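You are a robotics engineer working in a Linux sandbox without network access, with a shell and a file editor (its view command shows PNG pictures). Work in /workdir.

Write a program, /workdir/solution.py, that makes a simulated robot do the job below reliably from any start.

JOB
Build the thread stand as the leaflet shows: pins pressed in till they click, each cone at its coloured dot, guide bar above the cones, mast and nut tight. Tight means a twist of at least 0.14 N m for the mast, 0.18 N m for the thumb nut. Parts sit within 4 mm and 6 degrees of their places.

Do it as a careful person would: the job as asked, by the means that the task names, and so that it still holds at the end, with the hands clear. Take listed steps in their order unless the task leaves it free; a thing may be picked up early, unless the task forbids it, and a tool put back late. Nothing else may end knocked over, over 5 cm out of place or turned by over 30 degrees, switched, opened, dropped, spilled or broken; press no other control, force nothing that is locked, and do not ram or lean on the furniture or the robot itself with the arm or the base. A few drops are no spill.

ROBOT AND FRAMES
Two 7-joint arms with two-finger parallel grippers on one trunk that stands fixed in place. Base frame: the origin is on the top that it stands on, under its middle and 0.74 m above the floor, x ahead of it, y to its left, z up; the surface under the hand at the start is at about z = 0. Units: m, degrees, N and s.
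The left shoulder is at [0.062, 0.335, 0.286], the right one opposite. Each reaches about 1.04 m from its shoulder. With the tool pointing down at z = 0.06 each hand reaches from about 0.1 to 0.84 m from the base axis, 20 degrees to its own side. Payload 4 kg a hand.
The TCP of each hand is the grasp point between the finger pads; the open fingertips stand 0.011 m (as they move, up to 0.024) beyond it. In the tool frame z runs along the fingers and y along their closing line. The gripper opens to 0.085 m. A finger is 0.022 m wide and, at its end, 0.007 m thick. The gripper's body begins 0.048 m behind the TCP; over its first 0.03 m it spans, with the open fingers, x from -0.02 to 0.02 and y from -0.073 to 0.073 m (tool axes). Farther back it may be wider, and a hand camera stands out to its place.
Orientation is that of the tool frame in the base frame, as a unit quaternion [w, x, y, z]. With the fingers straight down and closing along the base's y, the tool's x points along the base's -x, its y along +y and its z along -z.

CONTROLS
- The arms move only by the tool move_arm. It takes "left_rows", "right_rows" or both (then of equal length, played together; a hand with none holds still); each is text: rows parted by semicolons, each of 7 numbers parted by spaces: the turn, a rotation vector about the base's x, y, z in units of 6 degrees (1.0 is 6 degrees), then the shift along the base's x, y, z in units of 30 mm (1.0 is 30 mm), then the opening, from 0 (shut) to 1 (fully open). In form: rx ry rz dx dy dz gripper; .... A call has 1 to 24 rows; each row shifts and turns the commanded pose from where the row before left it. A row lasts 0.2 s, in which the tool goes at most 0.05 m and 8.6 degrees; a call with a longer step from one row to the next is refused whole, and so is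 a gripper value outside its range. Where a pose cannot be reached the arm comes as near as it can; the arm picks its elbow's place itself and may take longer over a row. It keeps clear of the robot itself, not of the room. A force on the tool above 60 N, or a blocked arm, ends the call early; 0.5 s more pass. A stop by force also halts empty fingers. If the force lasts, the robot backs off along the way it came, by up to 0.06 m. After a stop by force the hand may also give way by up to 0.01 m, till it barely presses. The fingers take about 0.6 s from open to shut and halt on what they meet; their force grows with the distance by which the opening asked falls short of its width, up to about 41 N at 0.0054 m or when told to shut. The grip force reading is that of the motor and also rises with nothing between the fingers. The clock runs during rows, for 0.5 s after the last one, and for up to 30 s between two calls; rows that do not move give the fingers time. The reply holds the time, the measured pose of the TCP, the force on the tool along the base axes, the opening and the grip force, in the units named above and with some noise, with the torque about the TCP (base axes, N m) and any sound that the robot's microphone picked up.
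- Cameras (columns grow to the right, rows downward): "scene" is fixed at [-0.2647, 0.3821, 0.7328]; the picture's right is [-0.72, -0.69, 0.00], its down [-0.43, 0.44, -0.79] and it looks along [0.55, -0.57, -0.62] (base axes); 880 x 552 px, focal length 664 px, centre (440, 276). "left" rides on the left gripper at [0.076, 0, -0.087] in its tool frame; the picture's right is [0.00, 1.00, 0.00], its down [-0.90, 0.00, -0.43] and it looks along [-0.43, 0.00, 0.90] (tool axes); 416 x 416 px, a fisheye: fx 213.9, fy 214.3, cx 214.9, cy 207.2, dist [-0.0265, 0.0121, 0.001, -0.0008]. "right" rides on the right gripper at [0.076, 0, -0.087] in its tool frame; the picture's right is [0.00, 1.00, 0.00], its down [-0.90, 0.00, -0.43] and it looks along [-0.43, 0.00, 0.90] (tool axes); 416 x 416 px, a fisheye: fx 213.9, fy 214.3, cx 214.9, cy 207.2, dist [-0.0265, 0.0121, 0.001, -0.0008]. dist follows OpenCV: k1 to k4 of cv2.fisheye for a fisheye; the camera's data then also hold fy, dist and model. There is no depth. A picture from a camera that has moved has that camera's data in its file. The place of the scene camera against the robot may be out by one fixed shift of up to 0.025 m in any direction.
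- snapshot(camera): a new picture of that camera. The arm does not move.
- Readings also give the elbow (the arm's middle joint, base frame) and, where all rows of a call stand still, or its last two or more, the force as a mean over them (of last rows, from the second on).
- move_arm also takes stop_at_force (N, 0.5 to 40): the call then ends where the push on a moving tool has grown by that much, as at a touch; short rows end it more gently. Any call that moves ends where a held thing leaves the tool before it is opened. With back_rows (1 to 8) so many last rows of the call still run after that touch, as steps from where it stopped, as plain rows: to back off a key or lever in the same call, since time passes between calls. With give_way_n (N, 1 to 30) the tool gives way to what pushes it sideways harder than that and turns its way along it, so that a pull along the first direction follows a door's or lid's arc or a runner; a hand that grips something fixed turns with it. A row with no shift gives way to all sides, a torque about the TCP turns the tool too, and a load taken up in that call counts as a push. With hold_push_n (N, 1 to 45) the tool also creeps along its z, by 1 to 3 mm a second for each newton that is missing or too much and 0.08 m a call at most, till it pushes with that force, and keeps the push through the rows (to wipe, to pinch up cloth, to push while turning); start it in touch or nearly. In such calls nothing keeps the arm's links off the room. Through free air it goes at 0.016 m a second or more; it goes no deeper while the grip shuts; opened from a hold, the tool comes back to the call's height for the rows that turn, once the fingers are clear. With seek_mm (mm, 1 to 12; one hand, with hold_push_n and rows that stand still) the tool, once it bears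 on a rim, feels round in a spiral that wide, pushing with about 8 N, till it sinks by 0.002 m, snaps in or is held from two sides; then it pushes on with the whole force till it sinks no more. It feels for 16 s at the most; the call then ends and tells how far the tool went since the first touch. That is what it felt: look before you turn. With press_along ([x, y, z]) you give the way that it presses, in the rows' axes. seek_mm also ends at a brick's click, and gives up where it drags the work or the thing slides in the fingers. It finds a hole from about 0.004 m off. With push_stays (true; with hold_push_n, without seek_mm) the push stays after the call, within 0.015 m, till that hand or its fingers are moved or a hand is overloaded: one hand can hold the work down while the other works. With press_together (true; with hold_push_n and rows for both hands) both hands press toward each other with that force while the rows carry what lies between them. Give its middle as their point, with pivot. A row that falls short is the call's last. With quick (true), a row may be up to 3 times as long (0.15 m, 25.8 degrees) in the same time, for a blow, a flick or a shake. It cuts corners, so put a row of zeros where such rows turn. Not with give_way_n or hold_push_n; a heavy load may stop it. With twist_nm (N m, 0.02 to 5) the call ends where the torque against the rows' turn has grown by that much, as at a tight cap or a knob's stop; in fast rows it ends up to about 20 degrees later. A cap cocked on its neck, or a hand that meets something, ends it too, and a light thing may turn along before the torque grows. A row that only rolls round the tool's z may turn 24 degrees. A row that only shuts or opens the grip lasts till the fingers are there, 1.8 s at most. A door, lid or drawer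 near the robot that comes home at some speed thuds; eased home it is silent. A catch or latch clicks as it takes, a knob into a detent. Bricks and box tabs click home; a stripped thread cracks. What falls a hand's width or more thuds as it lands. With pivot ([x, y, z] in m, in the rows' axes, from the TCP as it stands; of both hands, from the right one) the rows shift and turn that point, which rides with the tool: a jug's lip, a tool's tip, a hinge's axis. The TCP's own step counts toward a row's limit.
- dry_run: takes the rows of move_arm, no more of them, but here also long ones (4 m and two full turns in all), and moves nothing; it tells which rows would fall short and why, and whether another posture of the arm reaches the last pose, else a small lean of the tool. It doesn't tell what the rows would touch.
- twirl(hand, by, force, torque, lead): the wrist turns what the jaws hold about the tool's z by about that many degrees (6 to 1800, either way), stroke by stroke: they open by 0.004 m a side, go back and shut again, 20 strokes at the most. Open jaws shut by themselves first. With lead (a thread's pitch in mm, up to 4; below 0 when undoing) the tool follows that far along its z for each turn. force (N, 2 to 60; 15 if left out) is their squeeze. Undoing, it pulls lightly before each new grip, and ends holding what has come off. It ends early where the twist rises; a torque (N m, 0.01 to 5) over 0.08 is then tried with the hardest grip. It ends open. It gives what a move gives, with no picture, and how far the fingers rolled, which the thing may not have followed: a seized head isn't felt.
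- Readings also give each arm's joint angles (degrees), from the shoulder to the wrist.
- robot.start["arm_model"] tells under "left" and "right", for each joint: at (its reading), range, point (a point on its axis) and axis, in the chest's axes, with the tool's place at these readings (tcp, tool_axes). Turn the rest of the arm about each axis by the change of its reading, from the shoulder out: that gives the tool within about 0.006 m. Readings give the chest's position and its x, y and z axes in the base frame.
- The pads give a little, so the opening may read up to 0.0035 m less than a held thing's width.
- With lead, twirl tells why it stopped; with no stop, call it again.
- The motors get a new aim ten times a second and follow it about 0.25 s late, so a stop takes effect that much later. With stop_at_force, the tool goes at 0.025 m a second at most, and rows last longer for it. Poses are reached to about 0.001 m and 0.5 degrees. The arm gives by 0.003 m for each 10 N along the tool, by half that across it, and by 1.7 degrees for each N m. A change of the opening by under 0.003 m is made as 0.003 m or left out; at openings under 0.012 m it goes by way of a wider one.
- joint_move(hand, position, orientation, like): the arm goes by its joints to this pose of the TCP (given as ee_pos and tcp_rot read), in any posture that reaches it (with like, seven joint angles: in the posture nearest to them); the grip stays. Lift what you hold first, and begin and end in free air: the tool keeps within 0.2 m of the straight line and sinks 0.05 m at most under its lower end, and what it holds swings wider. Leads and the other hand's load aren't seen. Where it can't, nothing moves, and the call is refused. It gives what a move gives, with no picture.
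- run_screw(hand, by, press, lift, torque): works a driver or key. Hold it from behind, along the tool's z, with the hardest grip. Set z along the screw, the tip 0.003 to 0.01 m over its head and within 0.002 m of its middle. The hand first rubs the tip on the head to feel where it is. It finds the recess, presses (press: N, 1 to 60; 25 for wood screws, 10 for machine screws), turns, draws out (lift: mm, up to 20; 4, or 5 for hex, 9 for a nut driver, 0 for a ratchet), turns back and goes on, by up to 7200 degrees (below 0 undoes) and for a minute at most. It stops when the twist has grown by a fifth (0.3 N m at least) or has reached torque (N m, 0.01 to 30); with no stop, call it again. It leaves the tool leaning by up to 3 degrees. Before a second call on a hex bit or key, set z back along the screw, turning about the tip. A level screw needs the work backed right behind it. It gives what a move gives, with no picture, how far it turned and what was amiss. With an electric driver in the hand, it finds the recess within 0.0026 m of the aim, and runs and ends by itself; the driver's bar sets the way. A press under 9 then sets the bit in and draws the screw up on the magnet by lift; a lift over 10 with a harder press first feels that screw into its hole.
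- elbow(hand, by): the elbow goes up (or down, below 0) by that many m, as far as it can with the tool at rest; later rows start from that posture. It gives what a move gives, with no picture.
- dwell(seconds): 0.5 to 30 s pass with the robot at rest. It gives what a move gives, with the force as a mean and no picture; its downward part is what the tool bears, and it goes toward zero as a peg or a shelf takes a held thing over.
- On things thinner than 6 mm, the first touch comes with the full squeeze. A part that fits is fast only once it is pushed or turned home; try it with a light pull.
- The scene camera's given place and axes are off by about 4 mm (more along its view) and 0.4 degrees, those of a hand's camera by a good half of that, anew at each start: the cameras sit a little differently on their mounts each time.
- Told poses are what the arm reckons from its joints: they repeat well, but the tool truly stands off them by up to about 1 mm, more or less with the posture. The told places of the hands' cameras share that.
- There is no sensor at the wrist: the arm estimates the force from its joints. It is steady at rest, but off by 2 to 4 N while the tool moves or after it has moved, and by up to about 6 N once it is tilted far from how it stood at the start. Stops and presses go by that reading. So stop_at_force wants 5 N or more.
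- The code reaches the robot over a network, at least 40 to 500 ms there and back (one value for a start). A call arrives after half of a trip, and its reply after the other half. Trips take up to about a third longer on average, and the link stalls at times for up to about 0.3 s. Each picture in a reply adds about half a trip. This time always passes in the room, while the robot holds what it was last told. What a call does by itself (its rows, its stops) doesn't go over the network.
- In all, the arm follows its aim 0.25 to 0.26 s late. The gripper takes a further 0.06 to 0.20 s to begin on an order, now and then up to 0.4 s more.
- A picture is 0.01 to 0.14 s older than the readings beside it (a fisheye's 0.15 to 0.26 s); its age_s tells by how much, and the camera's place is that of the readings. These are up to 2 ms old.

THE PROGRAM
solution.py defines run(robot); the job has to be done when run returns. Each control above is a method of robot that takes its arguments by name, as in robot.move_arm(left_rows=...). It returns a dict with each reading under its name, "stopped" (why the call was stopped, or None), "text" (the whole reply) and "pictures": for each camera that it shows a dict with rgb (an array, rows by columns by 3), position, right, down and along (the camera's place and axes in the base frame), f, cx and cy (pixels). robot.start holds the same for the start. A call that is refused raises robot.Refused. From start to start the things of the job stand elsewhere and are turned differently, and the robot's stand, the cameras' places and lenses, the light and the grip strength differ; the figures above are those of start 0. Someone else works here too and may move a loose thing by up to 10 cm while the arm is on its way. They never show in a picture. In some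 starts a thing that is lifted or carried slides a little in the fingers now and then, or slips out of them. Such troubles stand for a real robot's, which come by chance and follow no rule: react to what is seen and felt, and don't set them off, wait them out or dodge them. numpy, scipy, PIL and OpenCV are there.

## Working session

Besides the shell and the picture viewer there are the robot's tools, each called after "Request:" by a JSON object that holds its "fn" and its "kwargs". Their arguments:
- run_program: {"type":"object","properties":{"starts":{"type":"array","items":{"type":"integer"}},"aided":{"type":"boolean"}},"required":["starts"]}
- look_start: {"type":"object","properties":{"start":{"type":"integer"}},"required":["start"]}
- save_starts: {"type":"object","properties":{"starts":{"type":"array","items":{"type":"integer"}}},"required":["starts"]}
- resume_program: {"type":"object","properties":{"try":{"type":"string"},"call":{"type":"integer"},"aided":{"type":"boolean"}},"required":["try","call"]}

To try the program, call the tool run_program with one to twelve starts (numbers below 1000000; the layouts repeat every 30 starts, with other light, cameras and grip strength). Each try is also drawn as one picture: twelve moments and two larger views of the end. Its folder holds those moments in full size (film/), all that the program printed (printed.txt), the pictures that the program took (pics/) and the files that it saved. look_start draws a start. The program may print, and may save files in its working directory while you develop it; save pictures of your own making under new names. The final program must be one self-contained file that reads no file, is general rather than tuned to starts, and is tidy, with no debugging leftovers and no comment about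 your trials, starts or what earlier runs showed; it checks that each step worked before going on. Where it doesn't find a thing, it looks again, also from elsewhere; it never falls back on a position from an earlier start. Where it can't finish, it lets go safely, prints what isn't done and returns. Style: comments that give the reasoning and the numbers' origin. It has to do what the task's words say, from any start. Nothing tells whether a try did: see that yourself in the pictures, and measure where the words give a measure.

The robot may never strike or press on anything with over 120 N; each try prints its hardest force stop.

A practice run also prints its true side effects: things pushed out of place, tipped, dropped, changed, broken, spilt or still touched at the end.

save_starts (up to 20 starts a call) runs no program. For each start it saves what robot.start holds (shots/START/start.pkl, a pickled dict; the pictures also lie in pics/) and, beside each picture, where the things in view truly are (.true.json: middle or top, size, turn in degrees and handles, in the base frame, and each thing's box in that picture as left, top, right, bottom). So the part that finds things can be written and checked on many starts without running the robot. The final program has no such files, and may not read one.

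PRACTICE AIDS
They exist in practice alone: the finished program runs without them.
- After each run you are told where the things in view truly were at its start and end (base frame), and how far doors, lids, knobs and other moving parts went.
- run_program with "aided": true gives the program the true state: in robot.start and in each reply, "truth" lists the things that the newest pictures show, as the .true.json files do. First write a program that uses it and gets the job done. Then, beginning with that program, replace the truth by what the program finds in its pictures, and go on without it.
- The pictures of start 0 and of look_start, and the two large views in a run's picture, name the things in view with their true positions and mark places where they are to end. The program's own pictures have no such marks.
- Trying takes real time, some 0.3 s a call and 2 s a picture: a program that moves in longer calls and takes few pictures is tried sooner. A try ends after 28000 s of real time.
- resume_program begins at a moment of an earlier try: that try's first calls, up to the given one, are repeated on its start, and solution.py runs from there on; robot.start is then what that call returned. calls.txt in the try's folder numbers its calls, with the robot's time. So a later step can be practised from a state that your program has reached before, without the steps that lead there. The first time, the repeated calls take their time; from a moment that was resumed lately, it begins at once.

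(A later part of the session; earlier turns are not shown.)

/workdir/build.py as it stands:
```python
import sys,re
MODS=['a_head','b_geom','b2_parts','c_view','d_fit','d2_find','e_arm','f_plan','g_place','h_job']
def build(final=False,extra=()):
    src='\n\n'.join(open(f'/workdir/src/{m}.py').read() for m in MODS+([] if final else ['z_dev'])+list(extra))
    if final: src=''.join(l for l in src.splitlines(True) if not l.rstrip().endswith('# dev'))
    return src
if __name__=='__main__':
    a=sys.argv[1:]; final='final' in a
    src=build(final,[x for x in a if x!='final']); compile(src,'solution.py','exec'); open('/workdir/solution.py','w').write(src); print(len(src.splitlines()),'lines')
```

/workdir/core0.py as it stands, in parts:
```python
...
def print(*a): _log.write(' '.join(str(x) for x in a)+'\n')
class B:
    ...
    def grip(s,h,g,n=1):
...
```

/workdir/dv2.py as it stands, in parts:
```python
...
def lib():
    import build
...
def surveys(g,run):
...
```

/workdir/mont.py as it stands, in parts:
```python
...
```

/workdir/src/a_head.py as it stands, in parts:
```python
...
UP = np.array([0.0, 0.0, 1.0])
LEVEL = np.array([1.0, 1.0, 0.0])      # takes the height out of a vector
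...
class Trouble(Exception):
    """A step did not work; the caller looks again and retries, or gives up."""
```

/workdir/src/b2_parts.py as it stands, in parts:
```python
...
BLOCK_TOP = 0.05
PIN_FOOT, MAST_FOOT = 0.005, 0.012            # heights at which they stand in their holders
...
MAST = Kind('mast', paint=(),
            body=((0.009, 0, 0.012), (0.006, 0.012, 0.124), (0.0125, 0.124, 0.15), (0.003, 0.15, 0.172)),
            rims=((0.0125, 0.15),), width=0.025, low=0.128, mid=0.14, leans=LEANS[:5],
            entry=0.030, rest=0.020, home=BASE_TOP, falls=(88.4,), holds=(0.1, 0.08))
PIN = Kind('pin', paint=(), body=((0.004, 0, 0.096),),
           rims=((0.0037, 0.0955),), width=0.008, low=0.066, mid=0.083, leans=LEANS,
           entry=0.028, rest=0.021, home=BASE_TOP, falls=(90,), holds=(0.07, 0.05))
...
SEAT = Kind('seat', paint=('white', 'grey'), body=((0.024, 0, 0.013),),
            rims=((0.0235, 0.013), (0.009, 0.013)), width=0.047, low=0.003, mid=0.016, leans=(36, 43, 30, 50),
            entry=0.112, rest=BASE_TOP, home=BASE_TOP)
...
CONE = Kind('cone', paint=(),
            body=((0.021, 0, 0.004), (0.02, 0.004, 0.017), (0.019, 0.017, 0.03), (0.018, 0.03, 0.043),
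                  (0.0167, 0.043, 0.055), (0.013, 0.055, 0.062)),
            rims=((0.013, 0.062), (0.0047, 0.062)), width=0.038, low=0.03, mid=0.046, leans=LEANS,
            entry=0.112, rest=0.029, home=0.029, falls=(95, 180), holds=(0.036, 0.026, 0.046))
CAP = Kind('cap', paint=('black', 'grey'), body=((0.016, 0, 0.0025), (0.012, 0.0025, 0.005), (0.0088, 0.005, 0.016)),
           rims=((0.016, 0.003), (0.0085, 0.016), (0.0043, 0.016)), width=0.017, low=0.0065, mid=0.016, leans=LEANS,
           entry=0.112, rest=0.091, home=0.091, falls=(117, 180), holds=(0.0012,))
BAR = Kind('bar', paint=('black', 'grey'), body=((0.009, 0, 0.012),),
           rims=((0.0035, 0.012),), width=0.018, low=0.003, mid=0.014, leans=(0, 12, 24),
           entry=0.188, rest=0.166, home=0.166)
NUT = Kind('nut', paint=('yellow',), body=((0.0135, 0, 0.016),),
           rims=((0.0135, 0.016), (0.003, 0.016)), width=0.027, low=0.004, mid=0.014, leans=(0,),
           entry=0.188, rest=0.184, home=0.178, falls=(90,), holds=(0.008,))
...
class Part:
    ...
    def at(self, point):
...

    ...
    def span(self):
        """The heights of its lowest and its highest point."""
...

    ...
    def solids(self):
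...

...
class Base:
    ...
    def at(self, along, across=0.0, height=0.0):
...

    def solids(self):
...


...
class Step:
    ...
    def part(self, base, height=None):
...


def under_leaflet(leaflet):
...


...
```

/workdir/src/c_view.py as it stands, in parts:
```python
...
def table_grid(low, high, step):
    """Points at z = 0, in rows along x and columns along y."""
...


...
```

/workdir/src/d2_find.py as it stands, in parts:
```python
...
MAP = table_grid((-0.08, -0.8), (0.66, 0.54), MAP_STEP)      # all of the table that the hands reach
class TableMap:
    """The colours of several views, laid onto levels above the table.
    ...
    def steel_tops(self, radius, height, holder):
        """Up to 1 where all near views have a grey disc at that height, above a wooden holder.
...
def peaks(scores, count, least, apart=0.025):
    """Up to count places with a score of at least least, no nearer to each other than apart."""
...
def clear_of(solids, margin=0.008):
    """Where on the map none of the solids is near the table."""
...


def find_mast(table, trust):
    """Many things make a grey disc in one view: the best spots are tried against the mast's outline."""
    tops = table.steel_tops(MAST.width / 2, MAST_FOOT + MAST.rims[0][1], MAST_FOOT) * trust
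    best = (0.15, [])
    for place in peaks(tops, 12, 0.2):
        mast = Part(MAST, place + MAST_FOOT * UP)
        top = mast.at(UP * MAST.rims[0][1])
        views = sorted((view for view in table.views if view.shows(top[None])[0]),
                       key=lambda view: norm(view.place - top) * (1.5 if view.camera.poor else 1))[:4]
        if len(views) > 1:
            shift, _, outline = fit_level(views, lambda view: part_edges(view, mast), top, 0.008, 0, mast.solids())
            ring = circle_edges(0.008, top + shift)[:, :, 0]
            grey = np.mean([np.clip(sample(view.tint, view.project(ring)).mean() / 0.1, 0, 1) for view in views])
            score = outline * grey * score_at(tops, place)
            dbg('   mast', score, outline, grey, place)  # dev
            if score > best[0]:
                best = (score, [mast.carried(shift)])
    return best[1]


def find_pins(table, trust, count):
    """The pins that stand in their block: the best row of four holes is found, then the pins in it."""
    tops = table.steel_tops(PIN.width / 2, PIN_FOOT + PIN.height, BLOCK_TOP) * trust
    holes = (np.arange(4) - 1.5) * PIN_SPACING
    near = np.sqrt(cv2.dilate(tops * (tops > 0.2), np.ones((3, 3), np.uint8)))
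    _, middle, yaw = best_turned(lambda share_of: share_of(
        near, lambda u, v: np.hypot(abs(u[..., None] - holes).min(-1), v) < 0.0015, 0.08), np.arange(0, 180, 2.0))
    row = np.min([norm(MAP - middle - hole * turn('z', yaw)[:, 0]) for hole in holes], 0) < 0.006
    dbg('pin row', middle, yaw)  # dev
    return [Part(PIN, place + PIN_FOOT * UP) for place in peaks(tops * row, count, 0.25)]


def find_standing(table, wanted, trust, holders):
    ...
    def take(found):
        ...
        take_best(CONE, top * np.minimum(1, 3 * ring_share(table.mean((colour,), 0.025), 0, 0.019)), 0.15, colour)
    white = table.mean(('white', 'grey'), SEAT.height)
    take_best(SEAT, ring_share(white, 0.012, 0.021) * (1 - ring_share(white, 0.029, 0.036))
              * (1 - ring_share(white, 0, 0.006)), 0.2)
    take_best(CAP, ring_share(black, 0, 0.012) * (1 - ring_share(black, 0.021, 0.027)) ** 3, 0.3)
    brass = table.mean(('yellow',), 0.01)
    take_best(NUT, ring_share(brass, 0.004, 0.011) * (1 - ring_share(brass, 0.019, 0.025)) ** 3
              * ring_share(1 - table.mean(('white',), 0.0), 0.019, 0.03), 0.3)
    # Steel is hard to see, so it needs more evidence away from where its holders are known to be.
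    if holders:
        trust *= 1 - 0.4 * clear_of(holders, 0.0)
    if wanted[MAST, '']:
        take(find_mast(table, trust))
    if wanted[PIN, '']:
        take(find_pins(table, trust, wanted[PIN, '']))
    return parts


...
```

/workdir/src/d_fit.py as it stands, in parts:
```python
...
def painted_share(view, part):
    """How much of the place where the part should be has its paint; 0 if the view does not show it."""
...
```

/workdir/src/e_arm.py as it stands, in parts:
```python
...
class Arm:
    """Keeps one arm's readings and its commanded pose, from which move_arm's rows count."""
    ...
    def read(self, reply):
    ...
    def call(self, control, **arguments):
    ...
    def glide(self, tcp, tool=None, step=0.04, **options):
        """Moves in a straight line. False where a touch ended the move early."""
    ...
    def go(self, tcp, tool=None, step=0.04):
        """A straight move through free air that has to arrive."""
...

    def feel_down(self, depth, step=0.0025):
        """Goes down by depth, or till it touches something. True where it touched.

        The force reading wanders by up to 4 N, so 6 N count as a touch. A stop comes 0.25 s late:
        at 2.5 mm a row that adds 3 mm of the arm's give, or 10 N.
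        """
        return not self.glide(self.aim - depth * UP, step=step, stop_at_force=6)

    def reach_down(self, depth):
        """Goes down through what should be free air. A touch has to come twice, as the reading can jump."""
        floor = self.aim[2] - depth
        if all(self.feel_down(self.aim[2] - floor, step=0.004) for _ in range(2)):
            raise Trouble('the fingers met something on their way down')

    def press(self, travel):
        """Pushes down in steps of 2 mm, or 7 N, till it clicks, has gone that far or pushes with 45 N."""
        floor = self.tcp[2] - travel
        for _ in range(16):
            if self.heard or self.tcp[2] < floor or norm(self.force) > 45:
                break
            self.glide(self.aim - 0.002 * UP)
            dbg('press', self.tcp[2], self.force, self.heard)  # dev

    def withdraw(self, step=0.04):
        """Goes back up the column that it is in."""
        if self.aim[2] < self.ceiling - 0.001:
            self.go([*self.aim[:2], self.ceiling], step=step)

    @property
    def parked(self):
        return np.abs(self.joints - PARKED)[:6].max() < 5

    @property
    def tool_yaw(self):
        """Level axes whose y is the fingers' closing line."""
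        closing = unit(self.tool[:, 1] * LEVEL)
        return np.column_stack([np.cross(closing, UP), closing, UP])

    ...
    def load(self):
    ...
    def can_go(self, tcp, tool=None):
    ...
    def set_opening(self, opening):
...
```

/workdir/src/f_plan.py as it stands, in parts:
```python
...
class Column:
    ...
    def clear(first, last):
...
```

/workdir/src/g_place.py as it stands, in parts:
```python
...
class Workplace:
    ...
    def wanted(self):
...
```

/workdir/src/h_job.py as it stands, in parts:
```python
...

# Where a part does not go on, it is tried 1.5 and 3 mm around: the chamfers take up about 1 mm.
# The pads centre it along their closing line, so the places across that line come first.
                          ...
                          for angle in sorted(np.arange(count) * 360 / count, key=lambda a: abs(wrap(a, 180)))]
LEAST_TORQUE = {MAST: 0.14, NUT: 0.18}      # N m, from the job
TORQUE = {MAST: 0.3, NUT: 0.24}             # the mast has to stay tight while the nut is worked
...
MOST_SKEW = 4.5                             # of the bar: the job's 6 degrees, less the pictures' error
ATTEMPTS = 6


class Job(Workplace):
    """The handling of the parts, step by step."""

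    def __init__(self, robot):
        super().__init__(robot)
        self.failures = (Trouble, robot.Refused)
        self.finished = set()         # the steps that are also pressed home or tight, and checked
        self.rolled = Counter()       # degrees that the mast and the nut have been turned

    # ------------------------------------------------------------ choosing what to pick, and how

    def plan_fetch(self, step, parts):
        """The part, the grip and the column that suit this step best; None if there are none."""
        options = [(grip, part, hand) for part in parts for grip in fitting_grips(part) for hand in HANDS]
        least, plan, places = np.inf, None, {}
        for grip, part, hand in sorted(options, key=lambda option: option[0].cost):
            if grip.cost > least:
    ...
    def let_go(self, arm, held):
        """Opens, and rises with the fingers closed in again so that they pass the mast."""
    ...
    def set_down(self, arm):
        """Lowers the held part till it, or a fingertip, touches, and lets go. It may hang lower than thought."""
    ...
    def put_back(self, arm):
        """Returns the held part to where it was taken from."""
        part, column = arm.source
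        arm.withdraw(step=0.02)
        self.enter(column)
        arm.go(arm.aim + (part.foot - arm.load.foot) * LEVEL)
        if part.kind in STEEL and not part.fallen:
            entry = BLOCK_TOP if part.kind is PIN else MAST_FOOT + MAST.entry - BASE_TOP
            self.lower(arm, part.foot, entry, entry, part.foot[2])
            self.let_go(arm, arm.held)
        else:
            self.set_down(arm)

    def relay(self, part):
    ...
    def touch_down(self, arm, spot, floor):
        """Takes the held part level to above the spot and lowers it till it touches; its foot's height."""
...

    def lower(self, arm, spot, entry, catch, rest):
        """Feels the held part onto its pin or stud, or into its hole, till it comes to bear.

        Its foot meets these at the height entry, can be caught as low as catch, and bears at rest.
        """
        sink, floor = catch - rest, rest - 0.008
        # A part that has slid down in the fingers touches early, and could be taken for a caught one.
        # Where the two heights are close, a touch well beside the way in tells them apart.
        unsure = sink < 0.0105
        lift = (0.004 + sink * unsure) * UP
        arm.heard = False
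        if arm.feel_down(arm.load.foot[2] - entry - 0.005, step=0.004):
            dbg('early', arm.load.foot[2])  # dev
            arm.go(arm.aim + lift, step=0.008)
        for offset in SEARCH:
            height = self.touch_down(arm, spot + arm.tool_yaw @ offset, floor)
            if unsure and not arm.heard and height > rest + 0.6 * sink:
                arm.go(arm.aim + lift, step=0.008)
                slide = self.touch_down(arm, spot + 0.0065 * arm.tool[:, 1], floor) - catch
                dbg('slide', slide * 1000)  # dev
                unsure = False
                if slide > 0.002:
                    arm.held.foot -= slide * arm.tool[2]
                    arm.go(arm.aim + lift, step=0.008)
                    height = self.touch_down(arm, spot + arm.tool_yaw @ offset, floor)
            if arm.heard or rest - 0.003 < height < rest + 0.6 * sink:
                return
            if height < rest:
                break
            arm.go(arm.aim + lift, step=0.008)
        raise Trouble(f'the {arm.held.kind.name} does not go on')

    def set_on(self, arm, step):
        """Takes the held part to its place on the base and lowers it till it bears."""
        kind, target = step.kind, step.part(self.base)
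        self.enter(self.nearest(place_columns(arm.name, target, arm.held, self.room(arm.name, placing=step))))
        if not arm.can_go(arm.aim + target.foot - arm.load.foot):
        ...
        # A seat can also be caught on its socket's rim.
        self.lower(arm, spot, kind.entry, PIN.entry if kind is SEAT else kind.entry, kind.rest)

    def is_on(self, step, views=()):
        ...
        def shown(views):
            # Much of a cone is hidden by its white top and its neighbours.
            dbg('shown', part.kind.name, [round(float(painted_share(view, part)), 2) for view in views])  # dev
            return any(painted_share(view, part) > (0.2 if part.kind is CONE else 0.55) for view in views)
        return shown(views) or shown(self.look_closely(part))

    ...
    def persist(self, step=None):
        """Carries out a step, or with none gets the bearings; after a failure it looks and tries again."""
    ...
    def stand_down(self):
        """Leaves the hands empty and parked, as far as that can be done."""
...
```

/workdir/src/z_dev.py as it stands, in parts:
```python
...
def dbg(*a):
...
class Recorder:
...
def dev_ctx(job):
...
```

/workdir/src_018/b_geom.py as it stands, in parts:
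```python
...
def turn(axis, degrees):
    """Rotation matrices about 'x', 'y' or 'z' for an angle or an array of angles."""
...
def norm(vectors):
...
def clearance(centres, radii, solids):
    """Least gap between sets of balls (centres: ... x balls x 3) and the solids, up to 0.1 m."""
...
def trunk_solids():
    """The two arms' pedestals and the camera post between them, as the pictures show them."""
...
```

```bash
cd /workdir && python3 - <<'E'
p='src/h_job.py'; s=open(p).read()
def rep(a,b):
    global s
    assert s.count(a)==1,(s.count(a),a); s=s.replace(a,b)
i=s.index('# Where a part does not go on'); j=s.index('LEAST_TORQUE =')
s=s[:i]+'''# The share of its place that a part's paint has to fill: between what shows there with it and without.
# Much of a cone is hidden by its white top, and the bar's place has the black caps behind it.
LEAST_PAINT = {SEAT: 0.6, CONE: 0.2, CAP: 0.6, BAR: 0.72, NUT: 0.4}
'''+s[j:]
rep('''ATTEMPTS = 6

''','''ATTEMPTS = 6
MOST_PECKS = 25
OFFSETS = table_grid((-0.0045, -0.0045), (0.0046, 0.0046), 0.00025)


def next_offset(touches):
    """Where to try next with a part that was caught at these places, counted from the first aim.

    The aim is good to about 1 mm, and a miss speaks against the 0.9 mm round it. Where there is a
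    chamfer, it rises for 2.8 mm: the lower a touch, the nearer it was. Heights are felt to 0.6 mm.
    """
    touches = np.array(touches)
    apart = norm((OFFSETS[..., None, :] - touches) * LEVEL)
    misfit = np.min([np.var(touches[:, 2] - slope * np.minimum(apart, 0.0028), -1) for slope in (0, 0.8)], 0)
    odds = (np.exp(len(touches) * (misfit.min() - misfit) / (2 * 0.0006 ** 2)) * 0.15 ** (apart < 0.0009).sum(-1)
            / (1 + (norm(OFFSETS) / 0.001) ** 2) ** 1.5)
    return OFFSETS.reshape(-1, 3)[cv2.GaussianBlur(odds, (0, 0), 2).argmax()]

''')
i=s.index('    def lower(self'); j=s.index('    def set_on(self')
s=s[:i]+'''    def lower(self, arm, spot, entry, catch, rest):
        """Feels the held part onto its pin or stud, or into its hole. True where it has come to bear.

        Its foot meets these at the height entry, can be caught as low as catch, and bears at rest.
        """
        sink, floor = catch - rest, rest - 0.008
        # A part that has slid down in the fingers touches early, and could be taken for a caught one.
        # Where the two heights are close, a touch well beside the way in tells them apart.
        unsure = sink < 0.0105
        lift = (0.004 + sink * unsure) * UP
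        touches = []

        def back_off():
            touches.append(np.append((arm.load.foot - spot)[:2], min(arm.load.foot[2], catch + 0.001)))
            arm.go(arm.aim + lift, step=0.008)
        arm.heard = False
        if arm.feel_down(arm.load.foot[2] - entry - 0.005, step=0.004):
            dbg('early', arm.load.foot[2])  # dev
            arm.go(arm.aim + lift, step=0.008)
        for _ in range(MOST_PECKS):
            height = self.touch_down(arm, spot + next_offset(touches) if touches else spot, floor)
            if arm.heard or height < rest + 0.6 * sink:
                return height > rest - 0.003 or arm.heard
            back_off()
            if unsure:
                unsure = False
                slide = self.touch_down(arm, spot + 0.0065 * arm.tool[:, 1], floor) - catch
                dbg('slide', slide * 1000)  # dev
                back_off()
                if slide > 0.002:
                    arm.held.foot -= slide * arm.tool[2]
                    touches.clear()
        return False

'''+s[j:]
rep('''        self.lower(arm, spot, kind.entry, PIN.entry if kind is SEAT else kind.entry, kind.rest)
''','''        if not self.lower(arm, spot, kind.entry, PIN.entry if kind is SEAT else kind.entry, kind.rest):
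            raise Trouble('it does not go on')
''')
rep('''            self.lower(arm, part.foot, entry, entry, part.foot[2])
            self.let_go(arm, arm.held)
        else:
            self.set_down(arm)
''','''            self.lower(arm, part.foot, entry, entry, part.foot[2])
        self.set_down(arm)
''')
rep('''            # Much of a cone is hidden by its white top and its neighbours.
''','')
rep('''            return any(painted_share(view, part) > (0.2 if part.kind is CONE else 0.55) for view in views)
''','''            return bool(views) and np.median([painted_share(view, part) for view in views]) > LEAST_PAINT[part.kind]
''')
open(p,'w').write(s)

p='src/e_arm.py'; s=open(p).read()
i=s.index('    def feel_down'); j=s.index('    def press(')
s=s[:i]+'''    def feel_down(self, depth, step=0.0025):
        """Goes down by depth, or till it touches something. True where it touched.

        The force reading wanders by up to 4 N, so 6 N count as a touch; as it can also jump, a touch
        has to come twice. A stop is 0.25 s late: at 2.5 mm a row that adds 3 mm of give, or 10 N.
        """
        floor = self.aim[2] - depth
        return not any(self.glide([*self.aim[:2], floor], step=step, stop_at_force=6) for _ in range(2))

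    def reach_down(self, depth):
        if self.feel_down(depth, step=0.004):
            raise Trouble('the fingers met something on their way down')

'''+s[j:]
i=s.index('    @property\n    def tool_yaw'); j=s.index('    @property\n    def load')
s=s[:i]+s[j:]
open(p,'w').write(s)

p='src/d2_find.py'; s=open(p).read()
rep('''    # Steel is hard to see, so it needs more evidence away from where its holders are known to be.
    if holders:
        trust *= 1 - 0.4 * clear_of(holders, 0.0)
''','''    # Steel is hard to see, so it needs more evidence off its holders, and more yet beyond the 10 cm
    # by which someone may have moved them.
    if holders:
        trust *= 1 - 0.35 * (clear_of(holders, 0.0) + clear_of(holders, 0.1))
''')
open(p,'w').write(s)
E
grep -n "tool_yaw\|SEARCH" src/*.py; grep -h "^cone \|^seat\|^mast\|   mast" runs/019_start53/log.txt | head -20
```

```text
cone red
cone yellow
cone green
cone blue
seat 
   mast 0.3631 0.3898 1.0 [ 0.442 -0.31   0.   ]
   mast 0.0322 0.2061 0.24437758 [ 0.154 -0.186  0.   ]
   mast 0.0604 0.1932 0.49748418 [ 0.124 -0.128  0.   ]
   mast 0.0851 0.1991 0.75 [0.224 0.122 0.   ]
   mast 0.0652 0.2396 0.5 [0.41  0.012 0.   ]
   mast 0.0816 0.1882 0.8062712 [ 0.26  -0.518  0.   ]
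   mast 0.0682 0.2769 0.5 [ 0.438 -0.466  0.   ]
   mast 0.0619 0.2133 0.5968482 [ 0.354 -0.484  0.   ]
   mast 0.1051 0.2744 0.8139337 [0.51  0.084 0.   ]
   mast 0.0288 0.1987 0.35038114 [ 0.21  -0.434  0.   ]
   mast 0.022 0.1728 0.32871032 [0.232 0.086 0.   ]
cone red
cone yellow
cone green
cone blue
```

```bash
cd /workdir && python3 - <<'E'
p='src/d2_find.py'; s=open(p).read()
i=s.index('    # Steel is hard to see'); j=s.index('    return parts\n')
s=s[:i]+'''    for kind, find in ((MAST, find_mast), (PIN, find_pins)):
        # Steel is hard to see, so it needs more evidence off its holder (the mast's is the round one),
        # and more yet beyond the 10 cm by which someone may have moved that.
        own = [solid for solid in holders if solid.round == (kind is MAST)]
        doubt = 0.35 * (clear_of(own, 0.0) + clear_of(own, 0.1)) if own else 0
        if wanted[kind, '']:
            take(find(table, trust * (1 - doubt), wanted[kind, '']))
'''+s[j:]
s=s.replace("def find_mast(table, trust):","def find_mast(table, trust, count):")
open(p,'w').write(s)
E
cat > /tmp/t15.py <<'E'
import sys; sys.path.insert(0,'/workdir')
from dv2 import *
g=lib(); globals().update({k:v for k,v in g.items() if not k.startswith('__')})
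for run in sys.argv[1:]:
    SS=surveys(g,run); P=None; out=[]
    for S in SS:
        table=TableMap(S); tops=table.steel_tops(PIN.width / 2, PIN_FOOT + PIN.height, BLOCK_TOP)
        if P is None: P=[p.foot*LEVEL for p in find_pins(table,clear_of([*trunk_solids(), *S[0].base.solids(), under_leaflet(S[0].leaflet)]),4)]
        n=sum(s.kind is PIN for s in S[0].done)
        out.append(f'[{4-n} left] '+' '.join(f'{tops[norm(MAP-p)<0.006].max():.2f}' for p in P))
    print(run,' | '.join(out))
E
(python3 /tmp/t15.py 019_start45 019_start53 019_start60 017_start1 017_start13 017_start28 > /tmp/s1.txt 2>&1 & python3 /tmp/t15.py 017_start0 017_start2 017_start3 017_start4 017_start5 017_start8 017_start23 > /tmp/s2.txt 2>&1; wait); cat /tmp/s1.txt /tmp/s2.txt
```

```text
019_start45 [4 left] 0.54 0.35 0.33 0.26 | [0 left] 0.00 0.00 0.00 0.00
019_start53 [4 left] 0.79 0.70 0.67 0.65 | [1 left] 0.00 0.00 0.00 0.00 | [1 left] 0.00 0.00 0.00 0.00
019_start60 [4 left] 0.76 0.73 0.69 0.57 | [0 left] 0.00 0.00 0.00 0.00
017_start1 [4 left] 0.77 0.74 0.70 0.66 | [0 left] 0.00 0.00 0.00 0.01
017_start13 [4 left] 0.71 0.69 0.68 0.66 | [0 left] 0.00 0.00 0.00 0.00 | [0 left] 0.00 0.00 0.00 0.00 | [0 left] 0.00 0.00 0.00 0.00
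017_start28 [4 left] 0.73 0.66 0.59 0.55 | [0 left] 0.00 0.00 0.00 0.00 | [0 left] 0.00 0.00 0.00 0.00 | [0 left] 0.00 0.00 0.00 0.00
017_start0 [4 left] 0.67 0.66 0.54 0.48 | [0 left] 0.00 0.00 0.00 0.00 | [0 left] 0.00 0.00 0.00 0.00
017_start2 [4 left] 0.74 0.68 0.68 0.61 | [0 left] 0.00 0.00 0.00 0.00
017_start3 [4 left] 0.76 0.73 0.72 0.61 | [0 left] 0.00 0.00 0.00 0.00
017_start4 [4 left] 0.63 0.60 0.56 0.56 | [0 left] 0.00 0.00 0.00 0.00
017_start5 [4 left] 0.76 0.61 0.58 0.55 | [0 left] 0.00 0.00 0.00 0.00 | [0 left] 0.00 0.00 0.00 0.00 | [0 left] 0.00 0.00 0.00 0.00 | [0 left] 0.00 0.00 0.00 0.00
017_start8 [4 left] 0.84 0.84 0.74 0.70 | [0 left] 0.00 0.01 0.00 0.00 | [0 left] 0.00 0.00 0.00 0.00
017_start23 [4 left] 0.77 0.69 0.67 0.64 | [0 left] 0.00 0.00 0.00 0.00 | [0 left] 0.00 0.00 0.00 0.00 | [0 left] 0.01 0.00 0.00 0.00 | [0 left] 0.00 0.00 0.00 0.00
```

```bash
cd /workdir && python3 - <<'E'
p='src/d2_find.py'; s=open(p).read()
i=s.index('    for kind, find in ((MAST'); j=s.index('    return parts\n')
s=s[:i]+'''    if wanted[MAST, '']:
        take(find_mast(table, trust * near_holders([solid for solid in holders if solid.round])))
    if wanted[PIN, '']:
        blocks = [solid for solid in holders if not solid.round]
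        take(find_pins(table, trust * near_holders(blocks), wanted[PIN, '']))
'''+s[j:]
s=s.replace("def find_mast(table, trust, count):",'''def near_holders(holders):
    """Steel needs more evidence off its holder, and much more beyond the 10 cm that someone may move it."""
    return 1 - 0.4 * clear_of(holders, 0.0) - 0.5 * clear_of(holders, 0.1) if holders else 1


def find_mast(table, trust):''')
s=s.replace("tops * (tops > 0.2)","tops * (tops > 0.15)").replace("peaks(tops * row, count, 0.25)","peaks(tops * row, count, 0.15)")
open(p,'w').write(s)
E
cat > src/x_faults.py <<'E'
class Faulty(Job):
    fault = None
    def pick(self, part, grip, column):
        arm = super().pick(part, grip, column)
        fault, rnd = self.fault, self.rnd
        if fault in ('drop', 'aside'):
            self.fault = None
            top = arm.aim.copy()
            if fault == 'aside':
                room = self.room(arm.name)
                dirs = [turn('z', a)[:, 0] * 0.06 for a in range(0, 360, 15)]
                gaps = [clearance((part.foot * LEVEL + d + 0.01 * UP)[None, None], np.zeros(1), room.firm)[0] + 0.01 * rnd.random() for d in dirs]
                for i in np.argsort(gaps)[::-1][:4]:
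                    if arm.can_go(top + dirs[i]): arm.go(top + dirs[i]); break
                if part.kind is PIN: arm.go(arm.aim - max(0, arm.load.span[0] - 0.12) * UP)
                else: arm.go(arm.aim - max(0, arm.load.span[0] - 0.1) * UP)
            else:
                arm.go(top - max(0, arm.load.span[0] - rnd.uniform(0.04, 0.2)) * UP)
            dbg('note FAULT', fault, arm.load.foot)
            held, arm.held = arm.held, None
            arm.set_opening(grip.width + 0.014); arm.call('dwell', seconds=1.5)
            arm.held = held
            arm.set_opening(0); arm.call('dwell', seconds=0.5)
        if fault == 'slide':
            self.fault = None; dbg('note FAULT slide')
            arm.held.foot += rnd.uniform(0.003, 0.007) * arm.tool[2]
        if fault == 'astray':
            self.fault = None; dbg('note FAULT astray')
            self.astray = True
        return arm
    astray = False
    def set_on(self, arm, step):
        if self.astray:
            self.astray = False
            raise Trouble('faked')
        super().set_on(arm, step)
    def let_go(self, arm, held):
        if self.fault == 'skew' and held.kind is BAR:
            self.fault = None; a = self.rnd.choice([-9, 9]); dbg('note FAULT skew', a)
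            c = self.base.at(0); R = turn('z', a)
            arm.go(arm.aim + 0.001 * UP)
            arm.go(c + R @ (arm.aim - c), R @ arm.aim_tool, step=0.003)
        super().let_go(arm, held)
    def bring(self, step):
        if self.fault == 'nopress':
            self.fault = None; old = Arm.press; Arm.press = lambda *a: dbg('note FAULT nopress')
            try: return super().bring(step)
            finally: Arm.press = old
        return super().bring(step)
def run(robot):
    robot = Recorder(robot); job = Faulty(robot); _ctx.append(lambda: dev_ctx(job))
    rnd = job.rnd = np.random.default_rng(int(abs(robot.start['left_ee_pos'][0]) * 1e4))
    job.persist()
    by = lambda k: [s for s in job.steps if s.kind is k]
    one = lambda *a: a[rnd.integers(len(a))]
    i, j = rnd.permutation(4)[:2]
    todo = [(by(MAST)[0], one('aside', 'aside', 'slide', 'astray')), (by(PIN)[i], one('aside', 'aside', 'astray')), (by(PIN)[j], one('nopress', 'slide')),
            (by(SEAT)[i], one('drop', None)), (by(SEAT)[j], None), (by(CONE)[i], 'drop'), (by(CONE)[j], one('drop', None)), (by(CAP)[i], 'drop'), (by(CAP)[j], 'drop'),
            (by(BAR)[0], one('skew', 'skew', 'drop')), (by(NUT)[0], one('drop', 'drop', 'slide'))]
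    for step, job.fault in todo:
        dbg('=====', str(step))
        try: job.persist(step)
        except Trouble as t:
            print('FAILED', t); dbg('note FAILED', t)
            job.stand_down()
            if step.kind in (MAST, PIN, BAR): break
    job.stand_down()
E
python3 build.py x_faults && python3 /tmp/smoke.py 019_start45 | cut -c1-100
```

```text
2295 lines
019_start45 19 Counter() 8.8
mast r l12 c0 1.5s | tw [325, 585, 845, 628, 888] | pin l l0 c8 3.1s | pin l l0 c24 2.9s | pin r l0 
```

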